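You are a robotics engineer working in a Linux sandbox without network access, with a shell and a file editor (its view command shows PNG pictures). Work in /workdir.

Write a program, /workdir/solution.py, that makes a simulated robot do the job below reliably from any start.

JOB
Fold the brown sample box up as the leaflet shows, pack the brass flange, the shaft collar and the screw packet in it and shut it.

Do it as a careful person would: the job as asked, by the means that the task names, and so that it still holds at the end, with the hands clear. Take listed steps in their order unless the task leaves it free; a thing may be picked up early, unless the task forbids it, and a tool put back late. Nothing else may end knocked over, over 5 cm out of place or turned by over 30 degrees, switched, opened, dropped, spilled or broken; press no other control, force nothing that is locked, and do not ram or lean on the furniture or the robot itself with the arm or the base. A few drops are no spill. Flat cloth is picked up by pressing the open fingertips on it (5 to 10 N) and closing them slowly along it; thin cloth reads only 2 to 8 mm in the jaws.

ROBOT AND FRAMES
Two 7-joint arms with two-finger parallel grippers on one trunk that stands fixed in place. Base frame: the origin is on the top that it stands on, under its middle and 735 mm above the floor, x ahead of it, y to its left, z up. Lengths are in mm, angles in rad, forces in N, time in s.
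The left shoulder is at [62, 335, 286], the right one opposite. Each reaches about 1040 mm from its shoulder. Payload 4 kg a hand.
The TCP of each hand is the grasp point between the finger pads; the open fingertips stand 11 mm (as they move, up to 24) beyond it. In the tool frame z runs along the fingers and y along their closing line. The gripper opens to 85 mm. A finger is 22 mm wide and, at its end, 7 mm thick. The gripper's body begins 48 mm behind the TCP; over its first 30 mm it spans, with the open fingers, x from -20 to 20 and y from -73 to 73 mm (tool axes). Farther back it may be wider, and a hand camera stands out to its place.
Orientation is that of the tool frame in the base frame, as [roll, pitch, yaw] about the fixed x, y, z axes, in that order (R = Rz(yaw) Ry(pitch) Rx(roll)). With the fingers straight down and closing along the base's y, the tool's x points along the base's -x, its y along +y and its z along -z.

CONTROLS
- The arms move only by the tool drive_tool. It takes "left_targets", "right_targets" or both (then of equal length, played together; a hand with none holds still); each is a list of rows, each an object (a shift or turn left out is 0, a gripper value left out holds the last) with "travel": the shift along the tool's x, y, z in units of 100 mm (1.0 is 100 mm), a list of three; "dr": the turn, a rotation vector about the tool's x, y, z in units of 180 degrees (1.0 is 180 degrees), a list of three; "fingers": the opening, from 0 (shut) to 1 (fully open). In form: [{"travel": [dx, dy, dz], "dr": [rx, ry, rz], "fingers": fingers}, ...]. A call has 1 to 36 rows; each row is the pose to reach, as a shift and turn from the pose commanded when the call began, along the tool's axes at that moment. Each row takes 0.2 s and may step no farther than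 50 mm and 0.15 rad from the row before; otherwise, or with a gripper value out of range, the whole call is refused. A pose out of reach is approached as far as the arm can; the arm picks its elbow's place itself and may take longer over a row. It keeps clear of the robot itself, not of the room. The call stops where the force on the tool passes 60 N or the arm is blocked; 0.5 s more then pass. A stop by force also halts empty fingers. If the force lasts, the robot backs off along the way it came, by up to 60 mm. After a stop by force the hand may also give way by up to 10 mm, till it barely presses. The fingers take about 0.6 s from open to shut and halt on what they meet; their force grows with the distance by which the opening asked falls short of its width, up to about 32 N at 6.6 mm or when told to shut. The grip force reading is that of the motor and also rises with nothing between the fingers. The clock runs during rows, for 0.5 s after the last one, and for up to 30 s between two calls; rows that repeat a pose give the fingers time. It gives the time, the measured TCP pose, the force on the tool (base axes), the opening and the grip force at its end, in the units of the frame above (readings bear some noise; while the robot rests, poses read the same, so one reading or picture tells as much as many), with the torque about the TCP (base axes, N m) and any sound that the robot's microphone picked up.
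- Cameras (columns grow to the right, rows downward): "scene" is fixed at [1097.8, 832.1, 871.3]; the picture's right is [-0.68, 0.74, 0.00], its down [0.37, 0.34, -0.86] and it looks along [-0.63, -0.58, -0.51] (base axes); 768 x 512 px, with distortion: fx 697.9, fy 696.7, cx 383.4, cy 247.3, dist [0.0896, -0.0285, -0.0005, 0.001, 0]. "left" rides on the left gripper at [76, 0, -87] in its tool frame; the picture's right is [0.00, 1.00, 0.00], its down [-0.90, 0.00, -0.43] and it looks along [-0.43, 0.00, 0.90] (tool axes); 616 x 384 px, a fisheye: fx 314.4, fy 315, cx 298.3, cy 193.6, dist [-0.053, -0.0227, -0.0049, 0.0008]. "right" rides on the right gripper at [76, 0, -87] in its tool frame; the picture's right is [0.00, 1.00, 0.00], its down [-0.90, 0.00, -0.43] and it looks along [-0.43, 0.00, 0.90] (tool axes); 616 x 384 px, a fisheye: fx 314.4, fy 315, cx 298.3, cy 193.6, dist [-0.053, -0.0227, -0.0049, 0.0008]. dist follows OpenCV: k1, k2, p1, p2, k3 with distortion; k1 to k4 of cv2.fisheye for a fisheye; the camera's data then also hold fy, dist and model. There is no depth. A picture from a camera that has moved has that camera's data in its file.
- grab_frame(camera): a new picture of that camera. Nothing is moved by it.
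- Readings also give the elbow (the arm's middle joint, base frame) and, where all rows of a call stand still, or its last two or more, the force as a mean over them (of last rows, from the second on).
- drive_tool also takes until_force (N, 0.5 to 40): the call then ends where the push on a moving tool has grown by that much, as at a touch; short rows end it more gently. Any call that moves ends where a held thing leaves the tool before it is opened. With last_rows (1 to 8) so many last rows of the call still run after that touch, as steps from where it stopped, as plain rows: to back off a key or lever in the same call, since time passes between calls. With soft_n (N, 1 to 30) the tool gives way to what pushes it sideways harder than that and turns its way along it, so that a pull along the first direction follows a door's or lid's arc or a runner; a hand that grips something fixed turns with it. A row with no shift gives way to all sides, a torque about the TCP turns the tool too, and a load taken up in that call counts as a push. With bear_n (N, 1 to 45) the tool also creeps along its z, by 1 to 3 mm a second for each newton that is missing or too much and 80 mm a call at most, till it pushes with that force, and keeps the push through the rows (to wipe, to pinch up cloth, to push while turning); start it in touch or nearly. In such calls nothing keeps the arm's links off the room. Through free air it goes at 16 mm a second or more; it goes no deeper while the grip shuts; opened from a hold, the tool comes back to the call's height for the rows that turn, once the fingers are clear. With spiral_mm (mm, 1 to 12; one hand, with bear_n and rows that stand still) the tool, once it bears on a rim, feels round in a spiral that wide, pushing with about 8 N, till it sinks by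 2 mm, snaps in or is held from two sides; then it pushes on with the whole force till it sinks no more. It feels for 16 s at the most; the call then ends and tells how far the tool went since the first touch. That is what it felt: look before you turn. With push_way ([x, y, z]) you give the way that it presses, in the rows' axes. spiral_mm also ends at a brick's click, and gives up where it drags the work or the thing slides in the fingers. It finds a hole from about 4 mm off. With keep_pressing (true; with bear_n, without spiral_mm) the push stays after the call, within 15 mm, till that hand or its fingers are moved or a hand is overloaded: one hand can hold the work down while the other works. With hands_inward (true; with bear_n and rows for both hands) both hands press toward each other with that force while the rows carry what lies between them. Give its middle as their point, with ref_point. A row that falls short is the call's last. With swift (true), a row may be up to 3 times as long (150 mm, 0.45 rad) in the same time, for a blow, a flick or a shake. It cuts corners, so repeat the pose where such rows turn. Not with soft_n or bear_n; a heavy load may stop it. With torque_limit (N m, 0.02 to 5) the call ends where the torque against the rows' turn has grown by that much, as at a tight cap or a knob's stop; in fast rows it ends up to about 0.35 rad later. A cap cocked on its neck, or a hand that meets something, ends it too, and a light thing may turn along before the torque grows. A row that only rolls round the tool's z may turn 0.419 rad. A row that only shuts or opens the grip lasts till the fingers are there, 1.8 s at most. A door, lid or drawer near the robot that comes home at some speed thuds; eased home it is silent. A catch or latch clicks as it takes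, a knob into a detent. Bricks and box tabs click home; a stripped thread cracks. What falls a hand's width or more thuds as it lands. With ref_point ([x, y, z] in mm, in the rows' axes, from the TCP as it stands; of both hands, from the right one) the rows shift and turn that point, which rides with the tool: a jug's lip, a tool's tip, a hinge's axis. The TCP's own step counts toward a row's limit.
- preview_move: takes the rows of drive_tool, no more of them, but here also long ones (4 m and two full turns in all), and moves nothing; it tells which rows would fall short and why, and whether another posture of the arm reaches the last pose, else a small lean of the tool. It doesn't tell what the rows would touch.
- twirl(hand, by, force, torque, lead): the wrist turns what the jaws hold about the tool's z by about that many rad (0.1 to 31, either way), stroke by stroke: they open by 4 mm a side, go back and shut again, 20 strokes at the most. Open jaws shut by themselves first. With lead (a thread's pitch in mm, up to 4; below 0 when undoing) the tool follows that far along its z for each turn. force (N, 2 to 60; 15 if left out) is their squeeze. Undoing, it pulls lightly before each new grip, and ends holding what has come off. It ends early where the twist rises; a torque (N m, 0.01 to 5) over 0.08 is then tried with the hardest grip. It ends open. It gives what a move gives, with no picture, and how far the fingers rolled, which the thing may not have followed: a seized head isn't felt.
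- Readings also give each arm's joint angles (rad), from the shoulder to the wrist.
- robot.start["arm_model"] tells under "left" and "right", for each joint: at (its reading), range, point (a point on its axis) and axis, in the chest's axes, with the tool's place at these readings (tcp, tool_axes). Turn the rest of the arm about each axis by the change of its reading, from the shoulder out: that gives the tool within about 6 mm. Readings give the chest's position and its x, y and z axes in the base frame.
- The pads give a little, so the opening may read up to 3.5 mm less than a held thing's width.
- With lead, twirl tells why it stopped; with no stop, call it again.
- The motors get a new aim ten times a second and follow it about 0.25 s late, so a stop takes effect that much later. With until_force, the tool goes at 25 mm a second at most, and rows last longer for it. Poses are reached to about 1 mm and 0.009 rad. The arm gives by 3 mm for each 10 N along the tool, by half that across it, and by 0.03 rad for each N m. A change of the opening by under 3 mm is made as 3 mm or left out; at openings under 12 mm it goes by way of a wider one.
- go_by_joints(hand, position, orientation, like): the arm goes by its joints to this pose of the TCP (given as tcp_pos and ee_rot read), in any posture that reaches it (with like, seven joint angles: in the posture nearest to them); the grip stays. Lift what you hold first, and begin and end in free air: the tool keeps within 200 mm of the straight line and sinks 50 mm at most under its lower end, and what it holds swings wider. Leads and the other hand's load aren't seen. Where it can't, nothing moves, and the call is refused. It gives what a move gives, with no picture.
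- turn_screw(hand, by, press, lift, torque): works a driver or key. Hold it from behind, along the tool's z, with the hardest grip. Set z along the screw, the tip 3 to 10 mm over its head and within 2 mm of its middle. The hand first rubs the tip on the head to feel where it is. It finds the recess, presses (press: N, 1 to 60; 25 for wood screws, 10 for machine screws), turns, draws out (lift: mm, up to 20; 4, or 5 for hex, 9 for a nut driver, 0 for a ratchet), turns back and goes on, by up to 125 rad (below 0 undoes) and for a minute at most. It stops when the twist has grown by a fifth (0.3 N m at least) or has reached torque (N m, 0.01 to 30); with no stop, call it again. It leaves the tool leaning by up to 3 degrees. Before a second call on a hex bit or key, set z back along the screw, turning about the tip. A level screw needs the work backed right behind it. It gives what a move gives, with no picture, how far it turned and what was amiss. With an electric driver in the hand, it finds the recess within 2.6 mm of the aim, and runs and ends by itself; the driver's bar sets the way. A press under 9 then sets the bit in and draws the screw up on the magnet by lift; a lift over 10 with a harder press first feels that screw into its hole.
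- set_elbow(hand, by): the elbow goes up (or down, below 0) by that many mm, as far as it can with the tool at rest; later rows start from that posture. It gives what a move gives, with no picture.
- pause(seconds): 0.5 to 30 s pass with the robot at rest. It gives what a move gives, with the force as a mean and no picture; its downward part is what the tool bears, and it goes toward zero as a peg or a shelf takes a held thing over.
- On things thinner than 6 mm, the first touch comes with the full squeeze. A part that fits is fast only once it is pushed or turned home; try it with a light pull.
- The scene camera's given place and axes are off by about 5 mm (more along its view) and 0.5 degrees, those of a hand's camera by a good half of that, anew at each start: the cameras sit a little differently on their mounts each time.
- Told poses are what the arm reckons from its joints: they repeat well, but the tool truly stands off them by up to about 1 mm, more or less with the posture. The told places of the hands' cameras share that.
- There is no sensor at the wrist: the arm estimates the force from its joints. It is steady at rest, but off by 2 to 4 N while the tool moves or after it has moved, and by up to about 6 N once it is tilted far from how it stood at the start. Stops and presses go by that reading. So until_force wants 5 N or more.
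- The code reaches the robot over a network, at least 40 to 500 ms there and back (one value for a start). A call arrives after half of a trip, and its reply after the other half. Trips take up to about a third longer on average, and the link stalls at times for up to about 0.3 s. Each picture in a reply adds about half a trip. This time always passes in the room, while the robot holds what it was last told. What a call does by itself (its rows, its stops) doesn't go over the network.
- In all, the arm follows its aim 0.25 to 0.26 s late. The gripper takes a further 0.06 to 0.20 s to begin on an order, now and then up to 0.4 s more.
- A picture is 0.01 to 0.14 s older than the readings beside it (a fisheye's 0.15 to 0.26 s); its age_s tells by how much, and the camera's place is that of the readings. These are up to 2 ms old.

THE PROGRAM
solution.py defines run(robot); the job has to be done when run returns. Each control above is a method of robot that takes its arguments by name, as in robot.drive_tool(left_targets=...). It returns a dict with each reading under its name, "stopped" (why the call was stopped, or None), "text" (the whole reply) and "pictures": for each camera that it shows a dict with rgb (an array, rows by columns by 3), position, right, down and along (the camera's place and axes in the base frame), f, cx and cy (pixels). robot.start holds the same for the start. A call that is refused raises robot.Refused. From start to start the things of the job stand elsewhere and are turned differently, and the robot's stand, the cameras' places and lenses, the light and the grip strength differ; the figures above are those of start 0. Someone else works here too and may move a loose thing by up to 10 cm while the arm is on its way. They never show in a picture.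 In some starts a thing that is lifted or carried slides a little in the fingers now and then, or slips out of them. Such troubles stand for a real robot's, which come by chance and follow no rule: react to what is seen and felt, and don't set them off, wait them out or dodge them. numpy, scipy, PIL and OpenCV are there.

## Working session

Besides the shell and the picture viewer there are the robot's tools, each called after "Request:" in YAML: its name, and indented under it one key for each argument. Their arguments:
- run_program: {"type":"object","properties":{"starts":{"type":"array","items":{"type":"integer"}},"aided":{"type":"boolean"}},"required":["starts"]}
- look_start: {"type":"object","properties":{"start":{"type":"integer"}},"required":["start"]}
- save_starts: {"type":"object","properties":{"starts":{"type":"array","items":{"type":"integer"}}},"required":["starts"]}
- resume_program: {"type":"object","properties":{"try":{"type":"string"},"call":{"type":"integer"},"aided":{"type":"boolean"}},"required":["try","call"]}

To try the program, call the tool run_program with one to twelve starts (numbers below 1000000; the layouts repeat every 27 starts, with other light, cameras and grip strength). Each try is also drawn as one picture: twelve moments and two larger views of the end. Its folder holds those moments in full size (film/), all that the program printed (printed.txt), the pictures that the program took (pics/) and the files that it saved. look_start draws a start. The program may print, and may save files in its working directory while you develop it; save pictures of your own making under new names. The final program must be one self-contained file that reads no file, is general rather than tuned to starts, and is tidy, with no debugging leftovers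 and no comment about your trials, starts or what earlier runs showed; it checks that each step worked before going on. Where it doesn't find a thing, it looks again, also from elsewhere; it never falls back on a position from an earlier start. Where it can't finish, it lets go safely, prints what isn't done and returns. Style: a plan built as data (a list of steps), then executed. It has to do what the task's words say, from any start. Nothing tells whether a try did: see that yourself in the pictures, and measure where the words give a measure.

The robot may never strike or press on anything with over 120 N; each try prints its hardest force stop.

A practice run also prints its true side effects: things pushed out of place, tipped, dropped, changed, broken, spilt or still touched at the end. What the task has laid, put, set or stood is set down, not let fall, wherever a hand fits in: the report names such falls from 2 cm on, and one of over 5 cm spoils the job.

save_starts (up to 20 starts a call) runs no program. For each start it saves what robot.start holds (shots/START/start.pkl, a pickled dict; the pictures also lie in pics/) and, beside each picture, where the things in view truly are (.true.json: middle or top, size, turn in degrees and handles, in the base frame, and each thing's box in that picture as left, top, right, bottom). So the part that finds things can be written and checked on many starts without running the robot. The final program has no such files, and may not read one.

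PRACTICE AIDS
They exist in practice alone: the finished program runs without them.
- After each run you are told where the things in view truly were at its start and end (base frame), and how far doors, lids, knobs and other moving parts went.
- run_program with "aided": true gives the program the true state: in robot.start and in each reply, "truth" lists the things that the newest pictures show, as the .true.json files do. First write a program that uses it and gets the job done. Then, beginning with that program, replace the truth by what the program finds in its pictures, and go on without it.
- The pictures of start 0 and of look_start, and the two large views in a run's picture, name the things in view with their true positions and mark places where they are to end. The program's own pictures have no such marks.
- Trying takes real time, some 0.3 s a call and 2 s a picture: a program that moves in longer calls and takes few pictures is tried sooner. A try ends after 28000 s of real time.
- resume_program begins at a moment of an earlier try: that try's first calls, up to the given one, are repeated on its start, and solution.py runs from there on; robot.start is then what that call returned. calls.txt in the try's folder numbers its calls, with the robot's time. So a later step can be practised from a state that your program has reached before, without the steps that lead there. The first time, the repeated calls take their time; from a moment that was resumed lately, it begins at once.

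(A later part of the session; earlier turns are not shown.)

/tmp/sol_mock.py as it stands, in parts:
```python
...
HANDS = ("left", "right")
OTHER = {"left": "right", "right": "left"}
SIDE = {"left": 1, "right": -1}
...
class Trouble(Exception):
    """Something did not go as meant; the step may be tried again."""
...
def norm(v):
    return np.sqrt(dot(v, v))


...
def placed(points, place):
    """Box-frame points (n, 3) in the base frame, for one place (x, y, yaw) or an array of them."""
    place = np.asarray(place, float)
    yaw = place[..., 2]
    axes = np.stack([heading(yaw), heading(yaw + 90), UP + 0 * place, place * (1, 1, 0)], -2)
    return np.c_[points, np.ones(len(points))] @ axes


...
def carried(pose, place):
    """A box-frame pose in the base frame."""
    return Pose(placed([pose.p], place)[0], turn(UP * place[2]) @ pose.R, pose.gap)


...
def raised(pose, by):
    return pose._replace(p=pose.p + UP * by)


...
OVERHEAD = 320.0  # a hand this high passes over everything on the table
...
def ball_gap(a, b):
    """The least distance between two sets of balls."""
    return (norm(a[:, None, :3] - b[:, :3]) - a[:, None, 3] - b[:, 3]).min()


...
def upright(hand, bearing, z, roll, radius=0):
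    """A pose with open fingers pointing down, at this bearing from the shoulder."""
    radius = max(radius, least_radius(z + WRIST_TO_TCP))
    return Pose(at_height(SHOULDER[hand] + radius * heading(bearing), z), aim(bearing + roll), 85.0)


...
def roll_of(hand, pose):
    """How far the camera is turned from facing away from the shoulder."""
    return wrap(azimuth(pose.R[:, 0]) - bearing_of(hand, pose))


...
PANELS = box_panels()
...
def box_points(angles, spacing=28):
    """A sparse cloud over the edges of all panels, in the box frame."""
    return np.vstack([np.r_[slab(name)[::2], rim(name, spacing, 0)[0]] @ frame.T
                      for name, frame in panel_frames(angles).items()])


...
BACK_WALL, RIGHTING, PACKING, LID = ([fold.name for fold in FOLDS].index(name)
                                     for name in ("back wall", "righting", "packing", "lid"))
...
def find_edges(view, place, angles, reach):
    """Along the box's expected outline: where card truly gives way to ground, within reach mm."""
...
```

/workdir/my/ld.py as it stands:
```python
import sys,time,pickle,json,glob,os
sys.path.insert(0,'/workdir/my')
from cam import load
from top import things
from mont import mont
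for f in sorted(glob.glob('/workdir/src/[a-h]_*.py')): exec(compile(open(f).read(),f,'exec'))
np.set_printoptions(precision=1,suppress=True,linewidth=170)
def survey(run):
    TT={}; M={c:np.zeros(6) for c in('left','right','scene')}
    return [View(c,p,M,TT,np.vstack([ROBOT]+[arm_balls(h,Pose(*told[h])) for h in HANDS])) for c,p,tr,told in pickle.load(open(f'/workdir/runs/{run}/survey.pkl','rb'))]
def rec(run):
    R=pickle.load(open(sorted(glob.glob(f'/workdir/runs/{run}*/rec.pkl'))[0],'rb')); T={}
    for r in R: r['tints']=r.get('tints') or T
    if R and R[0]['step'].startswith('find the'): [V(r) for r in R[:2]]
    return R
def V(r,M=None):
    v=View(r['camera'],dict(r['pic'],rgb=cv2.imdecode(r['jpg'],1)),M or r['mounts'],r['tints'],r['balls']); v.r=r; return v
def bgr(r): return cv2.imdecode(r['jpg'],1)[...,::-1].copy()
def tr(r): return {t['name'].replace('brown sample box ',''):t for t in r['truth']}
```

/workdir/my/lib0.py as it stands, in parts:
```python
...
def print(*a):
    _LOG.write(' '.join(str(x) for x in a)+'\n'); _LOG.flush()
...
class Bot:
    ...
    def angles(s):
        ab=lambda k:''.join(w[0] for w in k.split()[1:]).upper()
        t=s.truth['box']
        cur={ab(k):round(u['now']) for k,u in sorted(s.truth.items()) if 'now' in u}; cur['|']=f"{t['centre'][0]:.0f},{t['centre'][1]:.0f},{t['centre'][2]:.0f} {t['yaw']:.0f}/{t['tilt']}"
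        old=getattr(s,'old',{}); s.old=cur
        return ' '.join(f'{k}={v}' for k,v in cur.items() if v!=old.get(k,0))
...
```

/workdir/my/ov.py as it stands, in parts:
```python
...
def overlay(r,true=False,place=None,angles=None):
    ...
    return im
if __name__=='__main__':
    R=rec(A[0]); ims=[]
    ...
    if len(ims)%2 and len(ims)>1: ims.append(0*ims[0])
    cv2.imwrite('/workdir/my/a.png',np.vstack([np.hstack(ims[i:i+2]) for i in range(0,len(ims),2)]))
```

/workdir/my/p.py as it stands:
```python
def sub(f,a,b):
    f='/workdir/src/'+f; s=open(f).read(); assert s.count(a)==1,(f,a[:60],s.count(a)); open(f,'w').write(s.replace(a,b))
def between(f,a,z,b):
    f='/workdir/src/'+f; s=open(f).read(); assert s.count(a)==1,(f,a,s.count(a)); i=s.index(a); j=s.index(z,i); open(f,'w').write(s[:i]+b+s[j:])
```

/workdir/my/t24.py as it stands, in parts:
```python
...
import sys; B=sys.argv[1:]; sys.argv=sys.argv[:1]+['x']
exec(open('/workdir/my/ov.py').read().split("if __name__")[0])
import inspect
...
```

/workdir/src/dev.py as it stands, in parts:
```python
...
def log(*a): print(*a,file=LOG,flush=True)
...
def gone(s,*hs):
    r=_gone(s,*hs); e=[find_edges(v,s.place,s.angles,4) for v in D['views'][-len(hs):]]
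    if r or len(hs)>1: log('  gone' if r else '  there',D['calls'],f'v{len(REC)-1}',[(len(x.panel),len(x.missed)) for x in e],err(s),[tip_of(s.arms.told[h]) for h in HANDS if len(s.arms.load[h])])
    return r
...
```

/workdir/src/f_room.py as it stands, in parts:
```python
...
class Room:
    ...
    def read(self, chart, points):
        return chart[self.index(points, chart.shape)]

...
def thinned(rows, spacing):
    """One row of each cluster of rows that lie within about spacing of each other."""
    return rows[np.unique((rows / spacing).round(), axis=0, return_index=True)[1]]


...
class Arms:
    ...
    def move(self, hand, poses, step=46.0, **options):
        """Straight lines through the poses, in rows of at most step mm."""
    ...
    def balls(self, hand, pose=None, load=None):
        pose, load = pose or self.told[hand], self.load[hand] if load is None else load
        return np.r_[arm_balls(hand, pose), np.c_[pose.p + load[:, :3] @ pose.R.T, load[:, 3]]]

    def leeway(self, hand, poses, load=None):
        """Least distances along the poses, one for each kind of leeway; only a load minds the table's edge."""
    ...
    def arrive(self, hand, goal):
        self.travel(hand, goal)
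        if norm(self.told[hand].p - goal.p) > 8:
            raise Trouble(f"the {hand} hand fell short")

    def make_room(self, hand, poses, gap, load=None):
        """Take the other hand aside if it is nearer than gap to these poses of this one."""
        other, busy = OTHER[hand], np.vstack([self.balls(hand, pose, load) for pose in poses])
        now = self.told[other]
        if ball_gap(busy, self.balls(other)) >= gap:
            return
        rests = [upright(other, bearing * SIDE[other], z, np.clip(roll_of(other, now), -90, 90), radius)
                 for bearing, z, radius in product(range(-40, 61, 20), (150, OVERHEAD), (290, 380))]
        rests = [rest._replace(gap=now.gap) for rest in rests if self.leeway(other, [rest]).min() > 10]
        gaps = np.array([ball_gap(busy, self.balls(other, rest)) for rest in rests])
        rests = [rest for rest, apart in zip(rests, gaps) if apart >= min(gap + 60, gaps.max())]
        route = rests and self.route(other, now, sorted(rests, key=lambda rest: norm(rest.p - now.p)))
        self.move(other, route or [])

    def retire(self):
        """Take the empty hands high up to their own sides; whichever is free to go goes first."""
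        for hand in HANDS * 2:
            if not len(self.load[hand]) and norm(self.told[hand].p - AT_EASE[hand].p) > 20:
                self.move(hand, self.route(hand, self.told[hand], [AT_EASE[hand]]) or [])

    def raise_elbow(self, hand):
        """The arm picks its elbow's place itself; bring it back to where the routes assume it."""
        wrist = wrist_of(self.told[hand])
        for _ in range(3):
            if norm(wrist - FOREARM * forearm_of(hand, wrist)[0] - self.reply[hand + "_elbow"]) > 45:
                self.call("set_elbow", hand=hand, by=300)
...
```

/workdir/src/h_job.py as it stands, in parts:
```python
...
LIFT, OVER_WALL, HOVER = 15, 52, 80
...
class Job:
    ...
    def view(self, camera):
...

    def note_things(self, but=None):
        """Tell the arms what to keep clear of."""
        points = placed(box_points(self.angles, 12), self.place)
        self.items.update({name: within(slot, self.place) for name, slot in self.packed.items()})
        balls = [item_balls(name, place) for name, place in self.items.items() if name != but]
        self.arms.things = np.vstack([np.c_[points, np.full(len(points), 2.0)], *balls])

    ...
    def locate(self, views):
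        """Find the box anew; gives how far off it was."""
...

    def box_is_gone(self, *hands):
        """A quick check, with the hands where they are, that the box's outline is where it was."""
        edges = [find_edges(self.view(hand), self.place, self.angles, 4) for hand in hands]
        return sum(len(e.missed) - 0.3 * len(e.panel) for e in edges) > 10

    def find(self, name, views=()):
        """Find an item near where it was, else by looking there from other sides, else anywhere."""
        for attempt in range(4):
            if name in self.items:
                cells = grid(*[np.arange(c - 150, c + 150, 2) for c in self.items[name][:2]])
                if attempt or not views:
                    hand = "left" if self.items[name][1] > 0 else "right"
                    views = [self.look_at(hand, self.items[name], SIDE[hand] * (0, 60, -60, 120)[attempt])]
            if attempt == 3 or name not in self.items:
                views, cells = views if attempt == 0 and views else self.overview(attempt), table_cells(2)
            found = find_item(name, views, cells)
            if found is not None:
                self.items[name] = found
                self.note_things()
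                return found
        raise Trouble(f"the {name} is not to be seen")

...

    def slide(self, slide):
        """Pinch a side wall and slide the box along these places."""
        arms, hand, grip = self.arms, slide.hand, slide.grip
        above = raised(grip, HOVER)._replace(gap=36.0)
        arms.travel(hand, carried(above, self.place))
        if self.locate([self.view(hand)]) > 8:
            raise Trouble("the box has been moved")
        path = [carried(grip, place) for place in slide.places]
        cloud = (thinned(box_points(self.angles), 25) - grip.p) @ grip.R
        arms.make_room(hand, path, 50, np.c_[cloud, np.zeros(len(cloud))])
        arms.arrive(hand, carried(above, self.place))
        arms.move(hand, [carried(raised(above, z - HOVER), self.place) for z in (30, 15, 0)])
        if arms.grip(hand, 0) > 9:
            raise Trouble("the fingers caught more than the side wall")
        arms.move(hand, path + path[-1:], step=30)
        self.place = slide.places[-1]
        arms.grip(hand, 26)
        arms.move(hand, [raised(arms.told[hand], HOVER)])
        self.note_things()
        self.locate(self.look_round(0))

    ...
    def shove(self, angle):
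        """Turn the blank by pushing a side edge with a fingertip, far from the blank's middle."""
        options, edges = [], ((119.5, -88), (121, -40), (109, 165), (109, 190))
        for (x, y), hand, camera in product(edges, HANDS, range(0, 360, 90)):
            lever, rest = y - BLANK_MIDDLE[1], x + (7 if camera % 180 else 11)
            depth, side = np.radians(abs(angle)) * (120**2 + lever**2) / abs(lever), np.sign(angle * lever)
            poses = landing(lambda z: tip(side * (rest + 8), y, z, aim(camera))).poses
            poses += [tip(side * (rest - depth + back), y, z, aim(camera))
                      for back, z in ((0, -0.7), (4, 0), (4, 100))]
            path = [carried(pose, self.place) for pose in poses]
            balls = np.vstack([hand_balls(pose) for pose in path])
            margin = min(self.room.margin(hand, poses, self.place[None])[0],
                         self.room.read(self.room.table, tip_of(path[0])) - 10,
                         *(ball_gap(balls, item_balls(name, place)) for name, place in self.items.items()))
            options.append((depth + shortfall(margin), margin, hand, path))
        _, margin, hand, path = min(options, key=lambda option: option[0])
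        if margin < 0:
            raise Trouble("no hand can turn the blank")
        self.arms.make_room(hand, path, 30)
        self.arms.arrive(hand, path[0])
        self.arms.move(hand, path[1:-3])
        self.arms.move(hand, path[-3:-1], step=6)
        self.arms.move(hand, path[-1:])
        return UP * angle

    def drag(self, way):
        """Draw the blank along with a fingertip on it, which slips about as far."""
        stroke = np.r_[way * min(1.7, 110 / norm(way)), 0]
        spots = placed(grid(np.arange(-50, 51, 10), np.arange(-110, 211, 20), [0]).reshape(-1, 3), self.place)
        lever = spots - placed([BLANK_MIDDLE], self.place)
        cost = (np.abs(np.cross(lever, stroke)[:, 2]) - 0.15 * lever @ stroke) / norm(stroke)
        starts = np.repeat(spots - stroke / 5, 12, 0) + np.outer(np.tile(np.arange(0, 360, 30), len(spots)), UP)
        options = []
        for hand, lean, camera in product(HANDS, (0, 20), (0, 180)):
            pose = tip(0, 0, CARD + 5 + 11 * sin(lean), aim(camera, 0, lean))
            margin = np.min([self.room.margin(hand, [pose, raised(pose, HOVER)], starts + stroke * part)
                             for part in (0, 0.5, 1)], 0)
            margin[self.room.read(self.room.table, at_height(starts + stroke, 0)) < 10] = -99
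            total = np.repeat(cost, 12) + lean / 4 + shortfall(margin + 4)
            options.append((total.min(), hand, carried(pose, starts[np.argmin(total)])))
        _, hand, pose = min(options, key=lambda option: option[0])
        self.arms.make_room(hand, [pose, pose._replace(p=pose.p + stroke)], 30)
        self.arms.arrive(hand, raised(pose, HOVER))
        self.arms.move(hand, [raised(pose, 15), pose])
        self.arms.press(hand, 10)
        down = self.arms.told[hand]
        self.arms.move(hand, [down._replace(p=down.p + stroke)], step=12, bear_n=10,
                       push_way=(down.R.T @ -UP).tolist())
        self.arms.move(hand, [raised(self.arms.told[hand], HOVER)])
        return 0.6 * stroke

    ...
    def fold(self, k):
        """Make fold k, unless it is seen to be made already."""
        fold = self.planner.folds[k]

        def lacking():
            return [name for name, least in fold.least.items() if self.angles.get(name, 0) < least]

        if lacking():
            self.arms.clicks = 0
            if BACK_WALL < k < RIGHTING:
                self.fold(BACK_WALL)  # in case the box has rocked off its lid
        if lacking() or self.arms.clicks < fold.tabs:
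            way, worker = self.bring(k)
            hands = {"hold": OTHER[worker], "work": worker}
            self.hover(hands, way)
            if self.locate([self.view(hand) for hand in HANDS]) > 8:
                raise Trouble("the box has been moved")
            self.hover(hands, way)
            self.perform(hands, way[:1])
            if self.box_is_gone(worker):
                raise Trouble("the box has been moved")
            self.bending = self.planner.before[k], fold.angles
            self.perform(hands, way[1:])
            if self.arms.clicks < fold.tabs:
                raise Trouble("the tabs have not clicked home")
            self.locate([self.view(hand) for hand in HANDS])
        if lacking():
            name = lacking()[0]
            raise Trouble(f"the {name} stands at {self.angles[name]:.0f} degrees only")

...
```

```bash
cd /workdir && python - <<'E'
import sys; sys.path.insert(0,'my')
from p import *
between('f_room.py','    def make_room(self','    def retire(self):','''    def make_room(self, hand, poses, gap, load=None):
        """Take the other hand aside if it is nearer than gap to these poses of this one; gives the gap left."""
        other, busy = OTHER[hand], np.vstack([self.balls(hand, pose, load) for pose in poses])
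        now = self.told[other]
        if ball_gap(busy, self.balls(other)) < gap:
            rests = [upright(other, bearing * SIDE[other], z, np.clip(roll_of(other, now), -90, 90), radius)
                     for bearing, z, radius in product(range(-40, 61, 20), (150, OVERHEAD), (290, 380))]
            rests = [rest._replace(gap=now.gap) for rest in rests if self.leeway(other, [rest]).min() > 10]
            gaps = np.array([ball_gap(busy, self.balls(other, rest)) for rest in rests])
            rests = [rest for rest, apart in zip(rests, gaps) if apart >= min(gap + 60, gaps.max())]
            route = rests and self.route(other, now, sorted(rests, key=lambda rest: norm(rest.p - now.p)))
            self.move(other, route or [])
        return ball_gap(busy, self.balls(other))

    def begin(self, hand, poses, load=None):
        """Go to the first of these poses, with the other hand clear of them all."""
        for attempt in range(3):
            if self.make_room(hand, poses, 40, load) < 10:
                self.retire()
            elif attempt and norm(self.told[hand].p - poses[0].p) < 8:
                return
            self.arrive(hand, poses[0])
        raise Trouble("the hands are in each other's way")

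''')
between('h_job.py','    def slide(self, slide):','        if arms.grip(hand, 0) > 9:','''    def slide(self, slide):
        """Pinch a side wall and slide the box along these places."""
        arms, hand, grip = self.arms, slide.hand, slide.grip
        above, path = raised(grip, HOVER)._replace(gap=36.0), [carried(grip, place) for place in slide.places]
        cloud = (thinned(box_points(self.angles), 25) - grip.p) @ grip.R
        arms.begin(hand, [carried(above, self.place), *path, raised(path[-1], HOVER)],
                   np.c_[cloud, np.zeros(len(cloud))])
        if self.locate([self.view(hand)]) > 8:
            raise Trouble("the box has been moved")
        arms.arrive(hand, carried(above, self.place))
        arms.move(hand, [carried(raised(above, z - HOVER), self.place) for z in (30, 15, 0)])
''')
sub('h_job.py','''        self.arms.make_room(hand, path, 30)
        self.arms.arrive(hand, path[0])
''','''        self.arms.begin(hand, path)
''')
sub('h_job.py','''        self.arms.make_room(hand, [pose, pose._replace(p=pose.p + stroke)], 30)
        self.arms.arrive(hand, raised(pose, HOVER))
''','''        self.arms.begin(hand, [raised(pose, HOVER), pose, pose._replace(p=pose.p + stroke)])
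''')
between('h_job.py','    def box_is_gone(self','    def find(self','''    def box_is_gone(self, *hands):
        """A quick check, with the hands where they are, that the box's outline is where it was.

        A raised lid sways, so it doesn't count.
        """
        firm = np.array(["lid" not in name or not self.angles.get("back wall") for name in PANELS])
        edges = [find_edges(self.view(hand), self.place, self.angles, 6) for hand in hands]
        return sum(firm[e.missed].sum() - 0.3 * firm[e.panel].sum() for e in edges) > 10

''')
sub('h_job.py','''            if self.box_is_gone(worker):''','''            if self.box_is_gone(*(HANDS if k == LID else [worker])):''')
sub('dev.py','e=[find_edges(v,s.place,s.angles,4)','e=[find_edges(v,s.place,s.angles,6)')
E
sh my/mk.sh dev.py; cat > /tmp/g.py <<'E'
exec(open('/workdir/my/ld.py').read())
import re
for run in sorted(glob.glob('/workdir/runs/110_*')):
    R=rec(run.split('/')[-1])
    for l in open(run+'/log.txt'):
        m=re.match(r'  (gone|there) \d+ v(\d+) (\[.*?\])',l)
        if m:
            n=int(m[2]); k=m[3].count('('); out=[]
            for r in R[n-k+1:n+1]:
                e=find_edges(V(r),r['place'],r['angles'],6); firm=np.array(["lid" not in x for x in PANELS]); out.append((int(firm[e.panel].sum()),int(firm[e.missed].sum())))
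            if m[1]=='gone' or max(o[1] for o in out)>4: print(run[-3:],m[1],n,m[3],out)
E
python /tmp/g.py
```

```text
181 there 106 [(0, 0), (28, 16)] [(0, 0), (30, 13)]
181 gone 108 [(0, 0), (26, 25)] [(0, 0), (31, 15)]
181 gone 116 [(57, 44), (18, 33)] [(74, 17), (29, 21)]
181 there 122 [(107, 1), (36, 8)] [(102, 1), (36, 10)]
181 there 124 [(85, 8), (22, 30)] [(91, 4), (38, 13)]
182 gone 95 [(0, 0), (52, 42)] [(0, 0), (60, 14)]
182 there 101 [(137, 0), (82, 10)] [(124, 0), (95, 11)]
182 there 111 [(49, 0), (77, 0)] [(60, 13), (76, 0)]
182 gone 120 [(15, 19)] [(5, 0)]
182 gone 125 [(13, 21)] [(4, 1)]
182 gone 130 [(16, 24)] [(7, 1)]
182 gone 135 [(15, 25)] [(5, 0)]
182 gone 140 [(20, 19)] [(8, 0)]
182 gone 145 [(18, 24)] [(7, 0)]
183 gone 136 [(26, 18)] [(11, 1)]
183 gone 141 [(22, 25)] [(10, 0)]
183 gone 146 [(19, 24)] [(9, 0)]
183 gone 151 [(25, 24)] [(9, 1)]
185 there 90 [(0, 0), (65, 5)] [(0, 0), (58, 5)]
185 gone 115 [(16, 28)] [(8, 0)]
185 gone 120 [(17, 26)] [(8, 0)]
185 gone 125 [(18, 26)] [(8, 1)]
185 gone 130 [(28, 30)] [(13, 2)]
185 gone 135 [(21, 31)] [(9, 1)]
185 gone 140 [(23, 30)] [(9, 0)]
186 gone 102 [(6, 25), (32, 29)] [(14, 21), (29, 0)]
186 there 119 [(45, 2), (122, 15)] [(37, 2), (89, 10)]
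```

```bash
cd /workdir && cat > /tmp/e.py <<'E'
import sys; B=sys.argv[1:]; sys.argv=sys.argv[:1]
exec(open('/workdir/my/ov.py').read().split("if __name__")[0])
ims=[]
for a in B:
    run,n=a.split(':'); r=rec(run)[int(n)]; im=overlay(r); e=find_edges(V(r),r['place'],r['angles'],6); names=list(PANELS)
    from collections import Counter
    print(a,r['place'],Counter(names[i] for i in e.missed)); cv2.putText(im,a,(8,24),0,.8,(0,255,255),2); ims.append(im)
cv2.imwrite('/workdir/my/a.png',np.vstack([np.hstack(ims[i:i+2]) for i in range(0,len(ims),2)]))
E
python /tmp/e.py 110_start181:108 110_start181:115 110_start181:116 110_start186:101;  sed -n '/^bring the tray/,$p' runs/110_start181/log.txt | grep -E "loc|gone|there" | cut -c1-120
```

```text
110_start181:108 [261.6 -20.1 119.8] Counter({'front wall': 6, 'wall top': 6, 'right side': 2, 'right lid wing': 2, 'lid': 1, 'right back ear': 1})
110_start181:115 [258.7 -10.5 115. ] Counter({'left side': 10, 'right lid wing': 7, 'back wall': 3, 'lid': 3, 'right side': 2, 'left back ear': 2, 'left lid wing': 2})
110_start181:116 [258.7 -10.5 115. ] Counter({'front wall': 7, 'wall top': 7, 'back wall': 3, 'right side': 2, 'right back ear': 2, 'right lid wing': 2, 'lid': 1})
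110_start186:101 [262.6 -20.4 119.3] Counter({'front wall': 13, 'right side': 5, 'right back ear': 3})
  there 430 v98 [(0, 0), (60, 1)]  [array([ 279.3, -169.2,   23.4])]
  there 433 v100 [(0, 0), (59, 4)]  [array([267.2, -62.7,  59.9])]
  loc 441 v103 [261.6 -20.1 119.8] err  moved 1.8  76/2/0.60
  there 458 v106 [(0, 0), (28, 16)]  [array([ 227.6, -173.3,   23. ])]
  gone 461 v108 [(0, 0), (26, 25)]  [array([222.3,  14.3,  59.4])]
  loc 475 v110 [258.7 -10.5 115. ] err  moved 15.7  306/5/0.28
  there 493 v114 [(135, 1), (72, 4)]  [array([ 219. , -151.8,   25.4])]
  gone 496 v116 [(57, 44), (18, 33)]  [array([222.4,  27.1,  60.6])]
  loc 507 v118 [258.3  -2.1 109.9] err  moved 15.3  288/2/0.30
  there 526 v122 [(107, 1), (36, 8)]  [array([ 216.5, -144.2,   22.4])]
  there 529 v124 [(85, 8), (22, 30)]  [array([225.6,  38.6,  59.5])]
  loc 537 v127 [257.6   2.3 107.1] err  moved 8.1  141/2/0.41
  there 550 v130 [(33, 0), (70, 2)]  [array([289.2, 137.9,  18. ])]
  there 553 v132 [(64, 1), (69, 0)]  [array([280.5,   9.3,  53.9])]
  loc 561 v135 [258.8   3.6 107.6] err  moved 2.2  169/5/0.47
  loc 564 v136 [258.1   2.  106.9] err  moved 2.6  159/0/0.35
  loc 576 v138 [240.2   1.  129.6] err  moved 1.5  327/5/0.28
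  loc 584 v140 [240.5  -0.3 129.5] err  moved 1.4  185/1/0.36
  loc 603 v143 [240.9  -2.  128.3] err  moved 3.5  203/2/0.38 203/2/0.38
```

View /workdir/my/a.png

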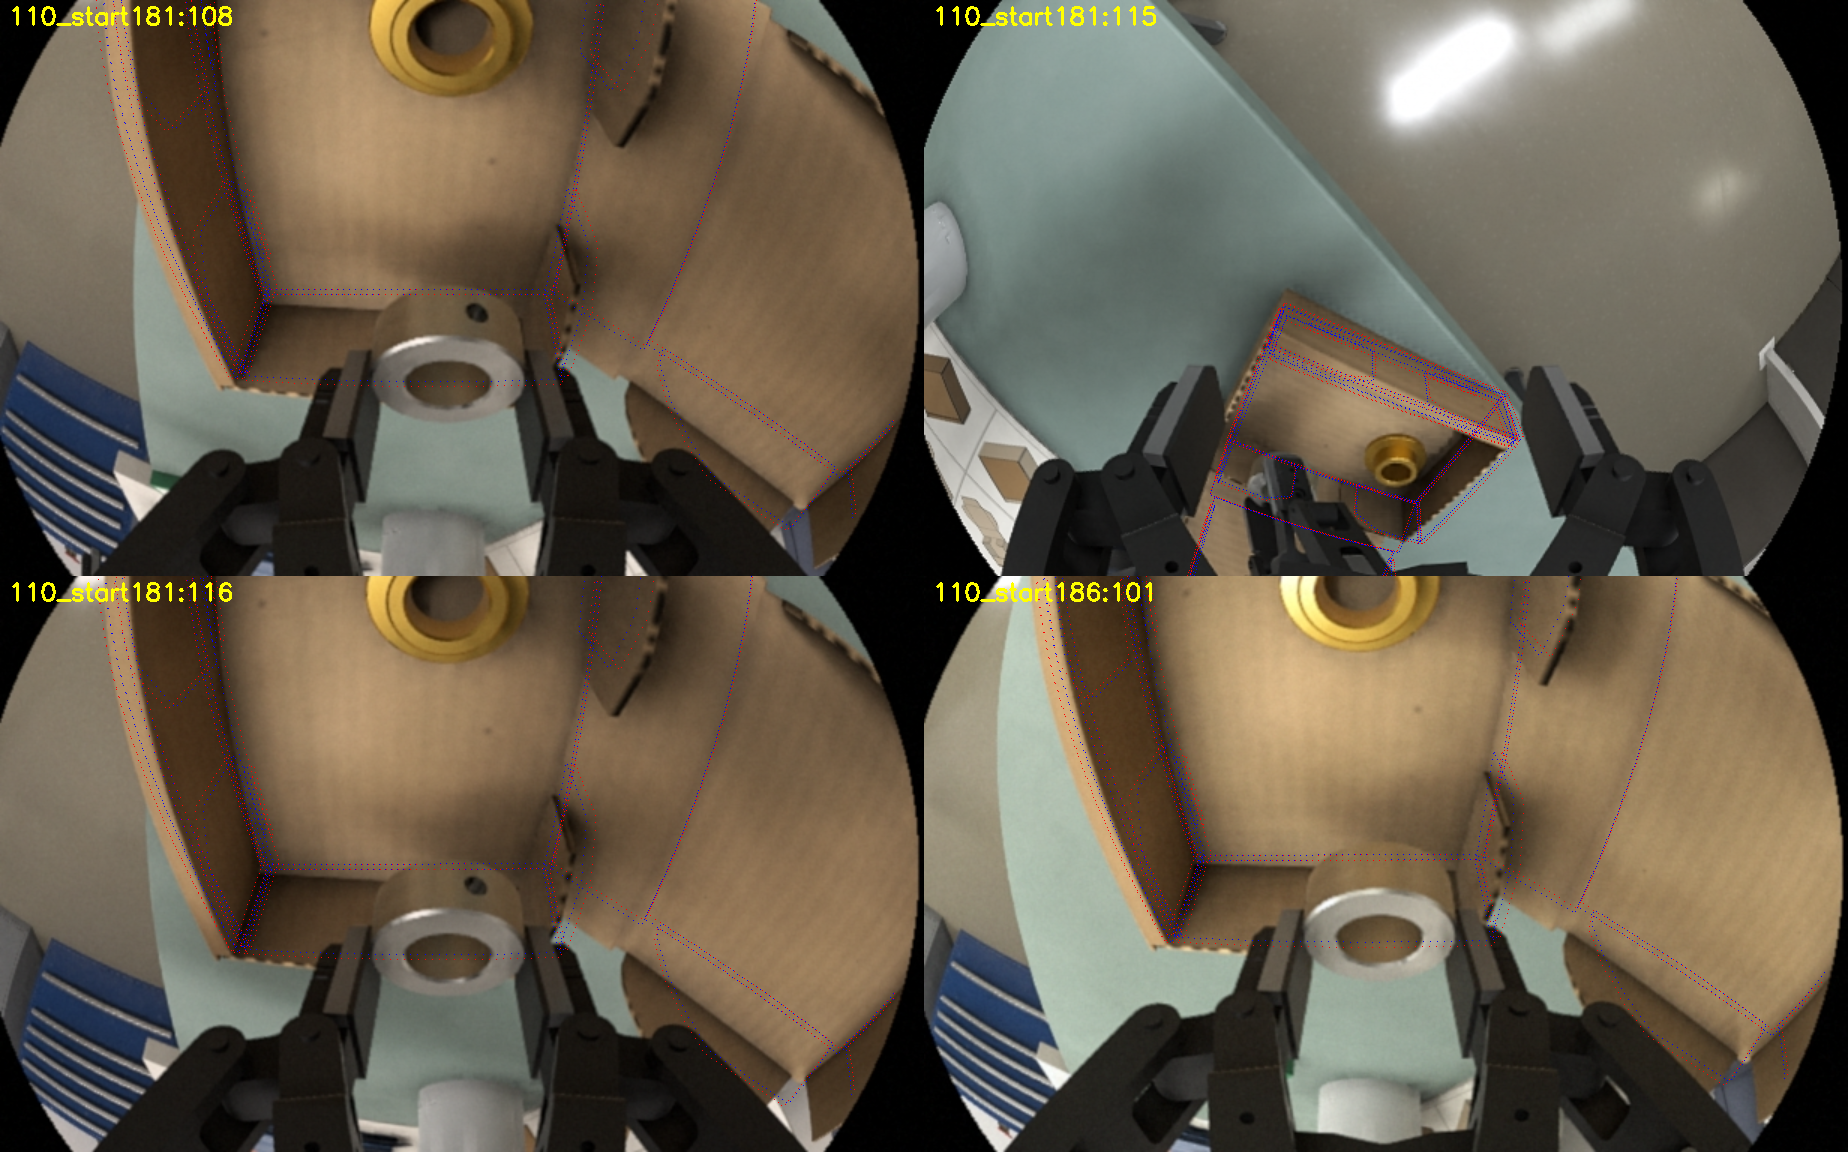

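```bash
cd /workdir && sed -n '/^pack the shaft/,/^pack the screw/p' runs/110_start181/log.txt | grep -v true | cut -c1-150; sed -n '/^pack the shaft/,/^pack the screw/p' runs/110_start186/log.txt | grep -v true | cut -c1-150
```

```text
pack the shaft collar [call 441 t=870 real=1054]
  transfer 441 collar right lean 20 w 40 [ 252. -344.    0.] -> [226.    7.9 299.8]
  find 446 v104 collar [ 250. -346.    0.] err  
  grip 452 right 39.1 31.9 [ 243.4 -346.3    9.4] [0.1, -1.3, 1.1]
  there 458 v106 [(0, 0), (28, 16)]  [array([ 227.6, -173.3,   23. ])]
  gone 461 v108 [(0, 0), (26, 25)]  [array([222.3,  14.3,  59.4])]
  TROUBLE 462 the box has been moved
   STOP 463 drive_tool stopped in row 15 (right hand): the force on the tool changed by as much as was asked; the
  loc 475 v110 [258.7 -10.5 115. ] err  moved 15.7  306/5/0.28
  find 480 v111 collar [ 250.6 -346.     0. ] err  
pack the shaft collar [call 480 t=924 real=1095]
  transfer 480 collar right lean 20 w 40 [ 250.6 -346.     0. ] -> [225.5  20.4 295. ]
  mine sync 481 right [-0.4  1.  -0.5] 0.4
  find 484 v112 collar [ 250.6 -346.     0. ] err  
  grip 487 right 39.1 31.8 [ 243.9 -345.8   10. ] [0.2, -1.1, 0.2]
  there 493 v114 [(135, 1), (72, 4)]  [array([ 219. , -151.8,   25.4])]
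  gone 496 v116 [(57, 44), (18, 33)]  [array([222.4,  27.1,  60.6])]
  TROUBLE 497 the box has been moved
   STOP 498 drive_tool stopped in row 15 (right hand): the force on the tool changed by as much as was asked; the
  loc 507 v118 [258.3  -2.1 109.9] err  moved 15.3  288/2/0.30
  find 509 v119 collar [ 249.2 -350.     0. ] err  
pack the shaft collar [call 509 t=963 real=1127]
  transfer 509 collar right lean 20 w 40 [ 249.2 -350.     0. ] -> [228.1  31.7 289.9]
  find 514 v120 collar [ 249.2 -346.     0. ] err  
  grip 520 right 39.1 31.5 [ 243.1 -346.2    9.7] [-1.4, -1.5, 0.1]
  there 526 v122 [(107, 1), (36, 8)]  [array([ 216.5, -144.2,   22.4])]
  there 529 v124 [(85, 8), (22, 30)]  [array([225.6,  38.6,  59.5])]
  find 535 v125 collar [227.6  34.6   0. ] err  
  loc 537 v127 [257.6   2.3 107.1] err  moved 8.1  141/2/0.41
pack the screw packet [call 537 t=987 real=1152]
pack the shaft collar [call 372 t=848 real=1036]
  transfer 372 collar left lean 20 w 40 [ 118. -246.   15.] -> [227.2   7.9 299.3]
  mine sync 373 right [ 1.1  1.1 -1. ] 0.7
  mine sync 374 left [ 0.6 -1.   0.9] 0.2
  find 376 v98 collar [ 118. -246.    0.] err  
  grip 379 left 39.6 31.8 [ 111.5 -247.6    9.8] [-1.6, 0.6, -0.4]
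  mine sync 381 right [-2.4 -0.4  1. ] 0.4
  there 386 v100 [(33, 0), (13, 0)]  [array([ 220.9, -218.9,   22.6])]
  gone 389 v102 [(6, 25), (32, 29)]  [array([223.5,  14.4,  59.5])]
  TROUBLE 390 the box has been moved
   STOP 391 drive_tool stopped in row 15 (left hand): the force on the tool changed by as much as was asked; the 
  mine sync 395 left [-1.3  0.2  0.1] 0.1
  mine sync 399 right [-1.   0.4  0. ] 0.4
  loc 400 v104 [264.4 -15.  116.8] err  moved 8.5  321/0/0.26
  mine sync 407 right [ 2.1 -1.5 -0.8] 0.5
  mine sync 409 left [-1.4 -1.   0.8] 0.1
  mine sync 411 right [-3.3  2.4  0.1] 0.5
  mine sync 413 left [-0.4 -1.  -0.3] 0.3
  mine sync 415 right [ 0.3  0.1 -2.2] 0.7
  find 416 v114 collar [ 120. -246.    0.] err  
pack the shaft collar [call 416 t=952 real=1116]
  transfer 416 collar left lean 20 w 40 [ 120. -246.   30.] -> [230.3  14.9 296.8]
  mine sync 417 left [0.8 0.7 0.7] 0.2
  find 419 v115 collar [ 120. -246.    0.] err  
  grip 422 left 39.6 31.5 [ 113.5 -249.6   10.6] [-1.7, -0.3, 0.6]
  there 428 v117 [(42, 5), (94, 8)]  [array([ 382.8, -104.6,   23. ])]
  there 431 v119 [(45, 2), (122, 15)]  [array([226.9,  21.5,  60.4])]
  find 437 v120 collar [230.9  15.5   0. ] err  
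  loc 439 v122 [263.7 -14.2 116.2] err  moved 1.8  197/12/0.56
pack the screw packet [call 439 t=988 real=1150]
```

```bash
cd /workdir && python - <<'E'
import sys; sys.path.insert(0,'my')
from p import *
sub('h_job.py','''        """Tell the arms what to keep clear of."""
        points = placed(box_points(self.angles, 12), self.place)
''','''        """Tell the arms what to keep clear of; what stands higher than the walls gets a wider berth."""
        points = placed(box_points(self.angles, 12), self.place)
''')
sub('h_job.py','''np.vstack([np.c_[points, np.full(len(points), 2.0)], *balls])''','''np.vstack([np.c_[points, np.interp(points[:, 2], (49, 65), (2, 16))], *balls])''')
E
sh my/mk.sh dev.py; (timeout 400 python my/mock.py 19 24 0 > /tmp/m1.txt 2>&1 &) ; timeout 400 python my/mock.py 20 22 7 > /tmp/m2.txt 2>&1; sleep 12; cat /tmp/m1.txt /tmp/m2.txt
```

```text
19: <pac l lean10 [310 420]> <fla r lean40 [ 310 -420]> drag [178  70] drag [116  45] drag [35 41] shove -5 slide [280 100 170] slide [240 -40 120] <fla r lean0 box>@[ 276 -176   25]@[245 -84  62] <col r lean20 box>@[ 224 -175   24]@[200  -6  61] <pac l lean0 box>@[274  98  18]@[260 -27  55]@ | high 62 315 2465 96 25s
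24: <fla r lean0 [ 350 -340]> <col r lean20 [ 310 -440]> slide [260 -60 160] slide [280 100 170] slide [240 -40 120] <fla r lean0 box>@[ 276 -152   25]@[245 -84  62] <col r lean0 box>@[ 285 -175   20]@[204 -12  58] <pac r lean20 box>@[241 107  22]@[267 -24  59]@ | high 62 291 2210 91 28s
0: <col r lean20 [ 250 -480]> <fla l lean20 [250 220]> drag [ 11 -28] slide [ 200 -160 -170] slide [220 -20 170] slide [ 100 -120 -100] slide [180 -20 -90] <fla l lean10 box>@[215 105  26]@[197  24  63] <col r lean10 box> (3s)@[ 197 -144   22]@[197 -65  59] <pac l lean40 [210 220]> <pac l lean20 box>@[194 200  22]@[148 -20  59] slide [ 180  -60 -100]@ | high 64 334 2569 101 43s
20: <col r lean20 [ 270 -340]> <pac l lean30 [290 360]> slide [240 -60  90] slide [280 100 170] slide [240 -40 120] <fla r lean10 box>@[ 248 -227   26]@[247 -86  63] <col r lean10 box>@[ 242 -185   22]@[202  -9  59] <pac l lean10 box>@[280 108  19]@[264 -26  56]@ | high 64 291 2111 91 25s
22: <col l lean10 [330 340]> <pac r lean30 [430 100]> drag [28 12] slide [ 280   60 -160] slide [280 100 170] slide [240 -40 120] <fla r lean10 box> (2s) (2s)@[152  58  26]@[247 -86  63] <col l lean0 box>@[249 115  21]@[204 -12  58] <pac l lean10 box>@[348  37  19]@[264 -26  56]@ (6s) | high 64 301 2383 93 48s
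7: <col r lean10 [ 250 -220]> <pac l lean30 [210 500]> drag [33 34] slide [200 160 -10] slide [220  20  10] slide [100 120 -80] slide [180  20 -90] <fla l lean10 box>@[111 -95  26]@[197  64  63] <col r lean10 box>@[ 215 -106   22]@[197 -25  59] <pac l lean10 box>@[254 192  19]@[152  20  56] slide [180  60 -80]@ | high 64 322 2529 99 30s
```

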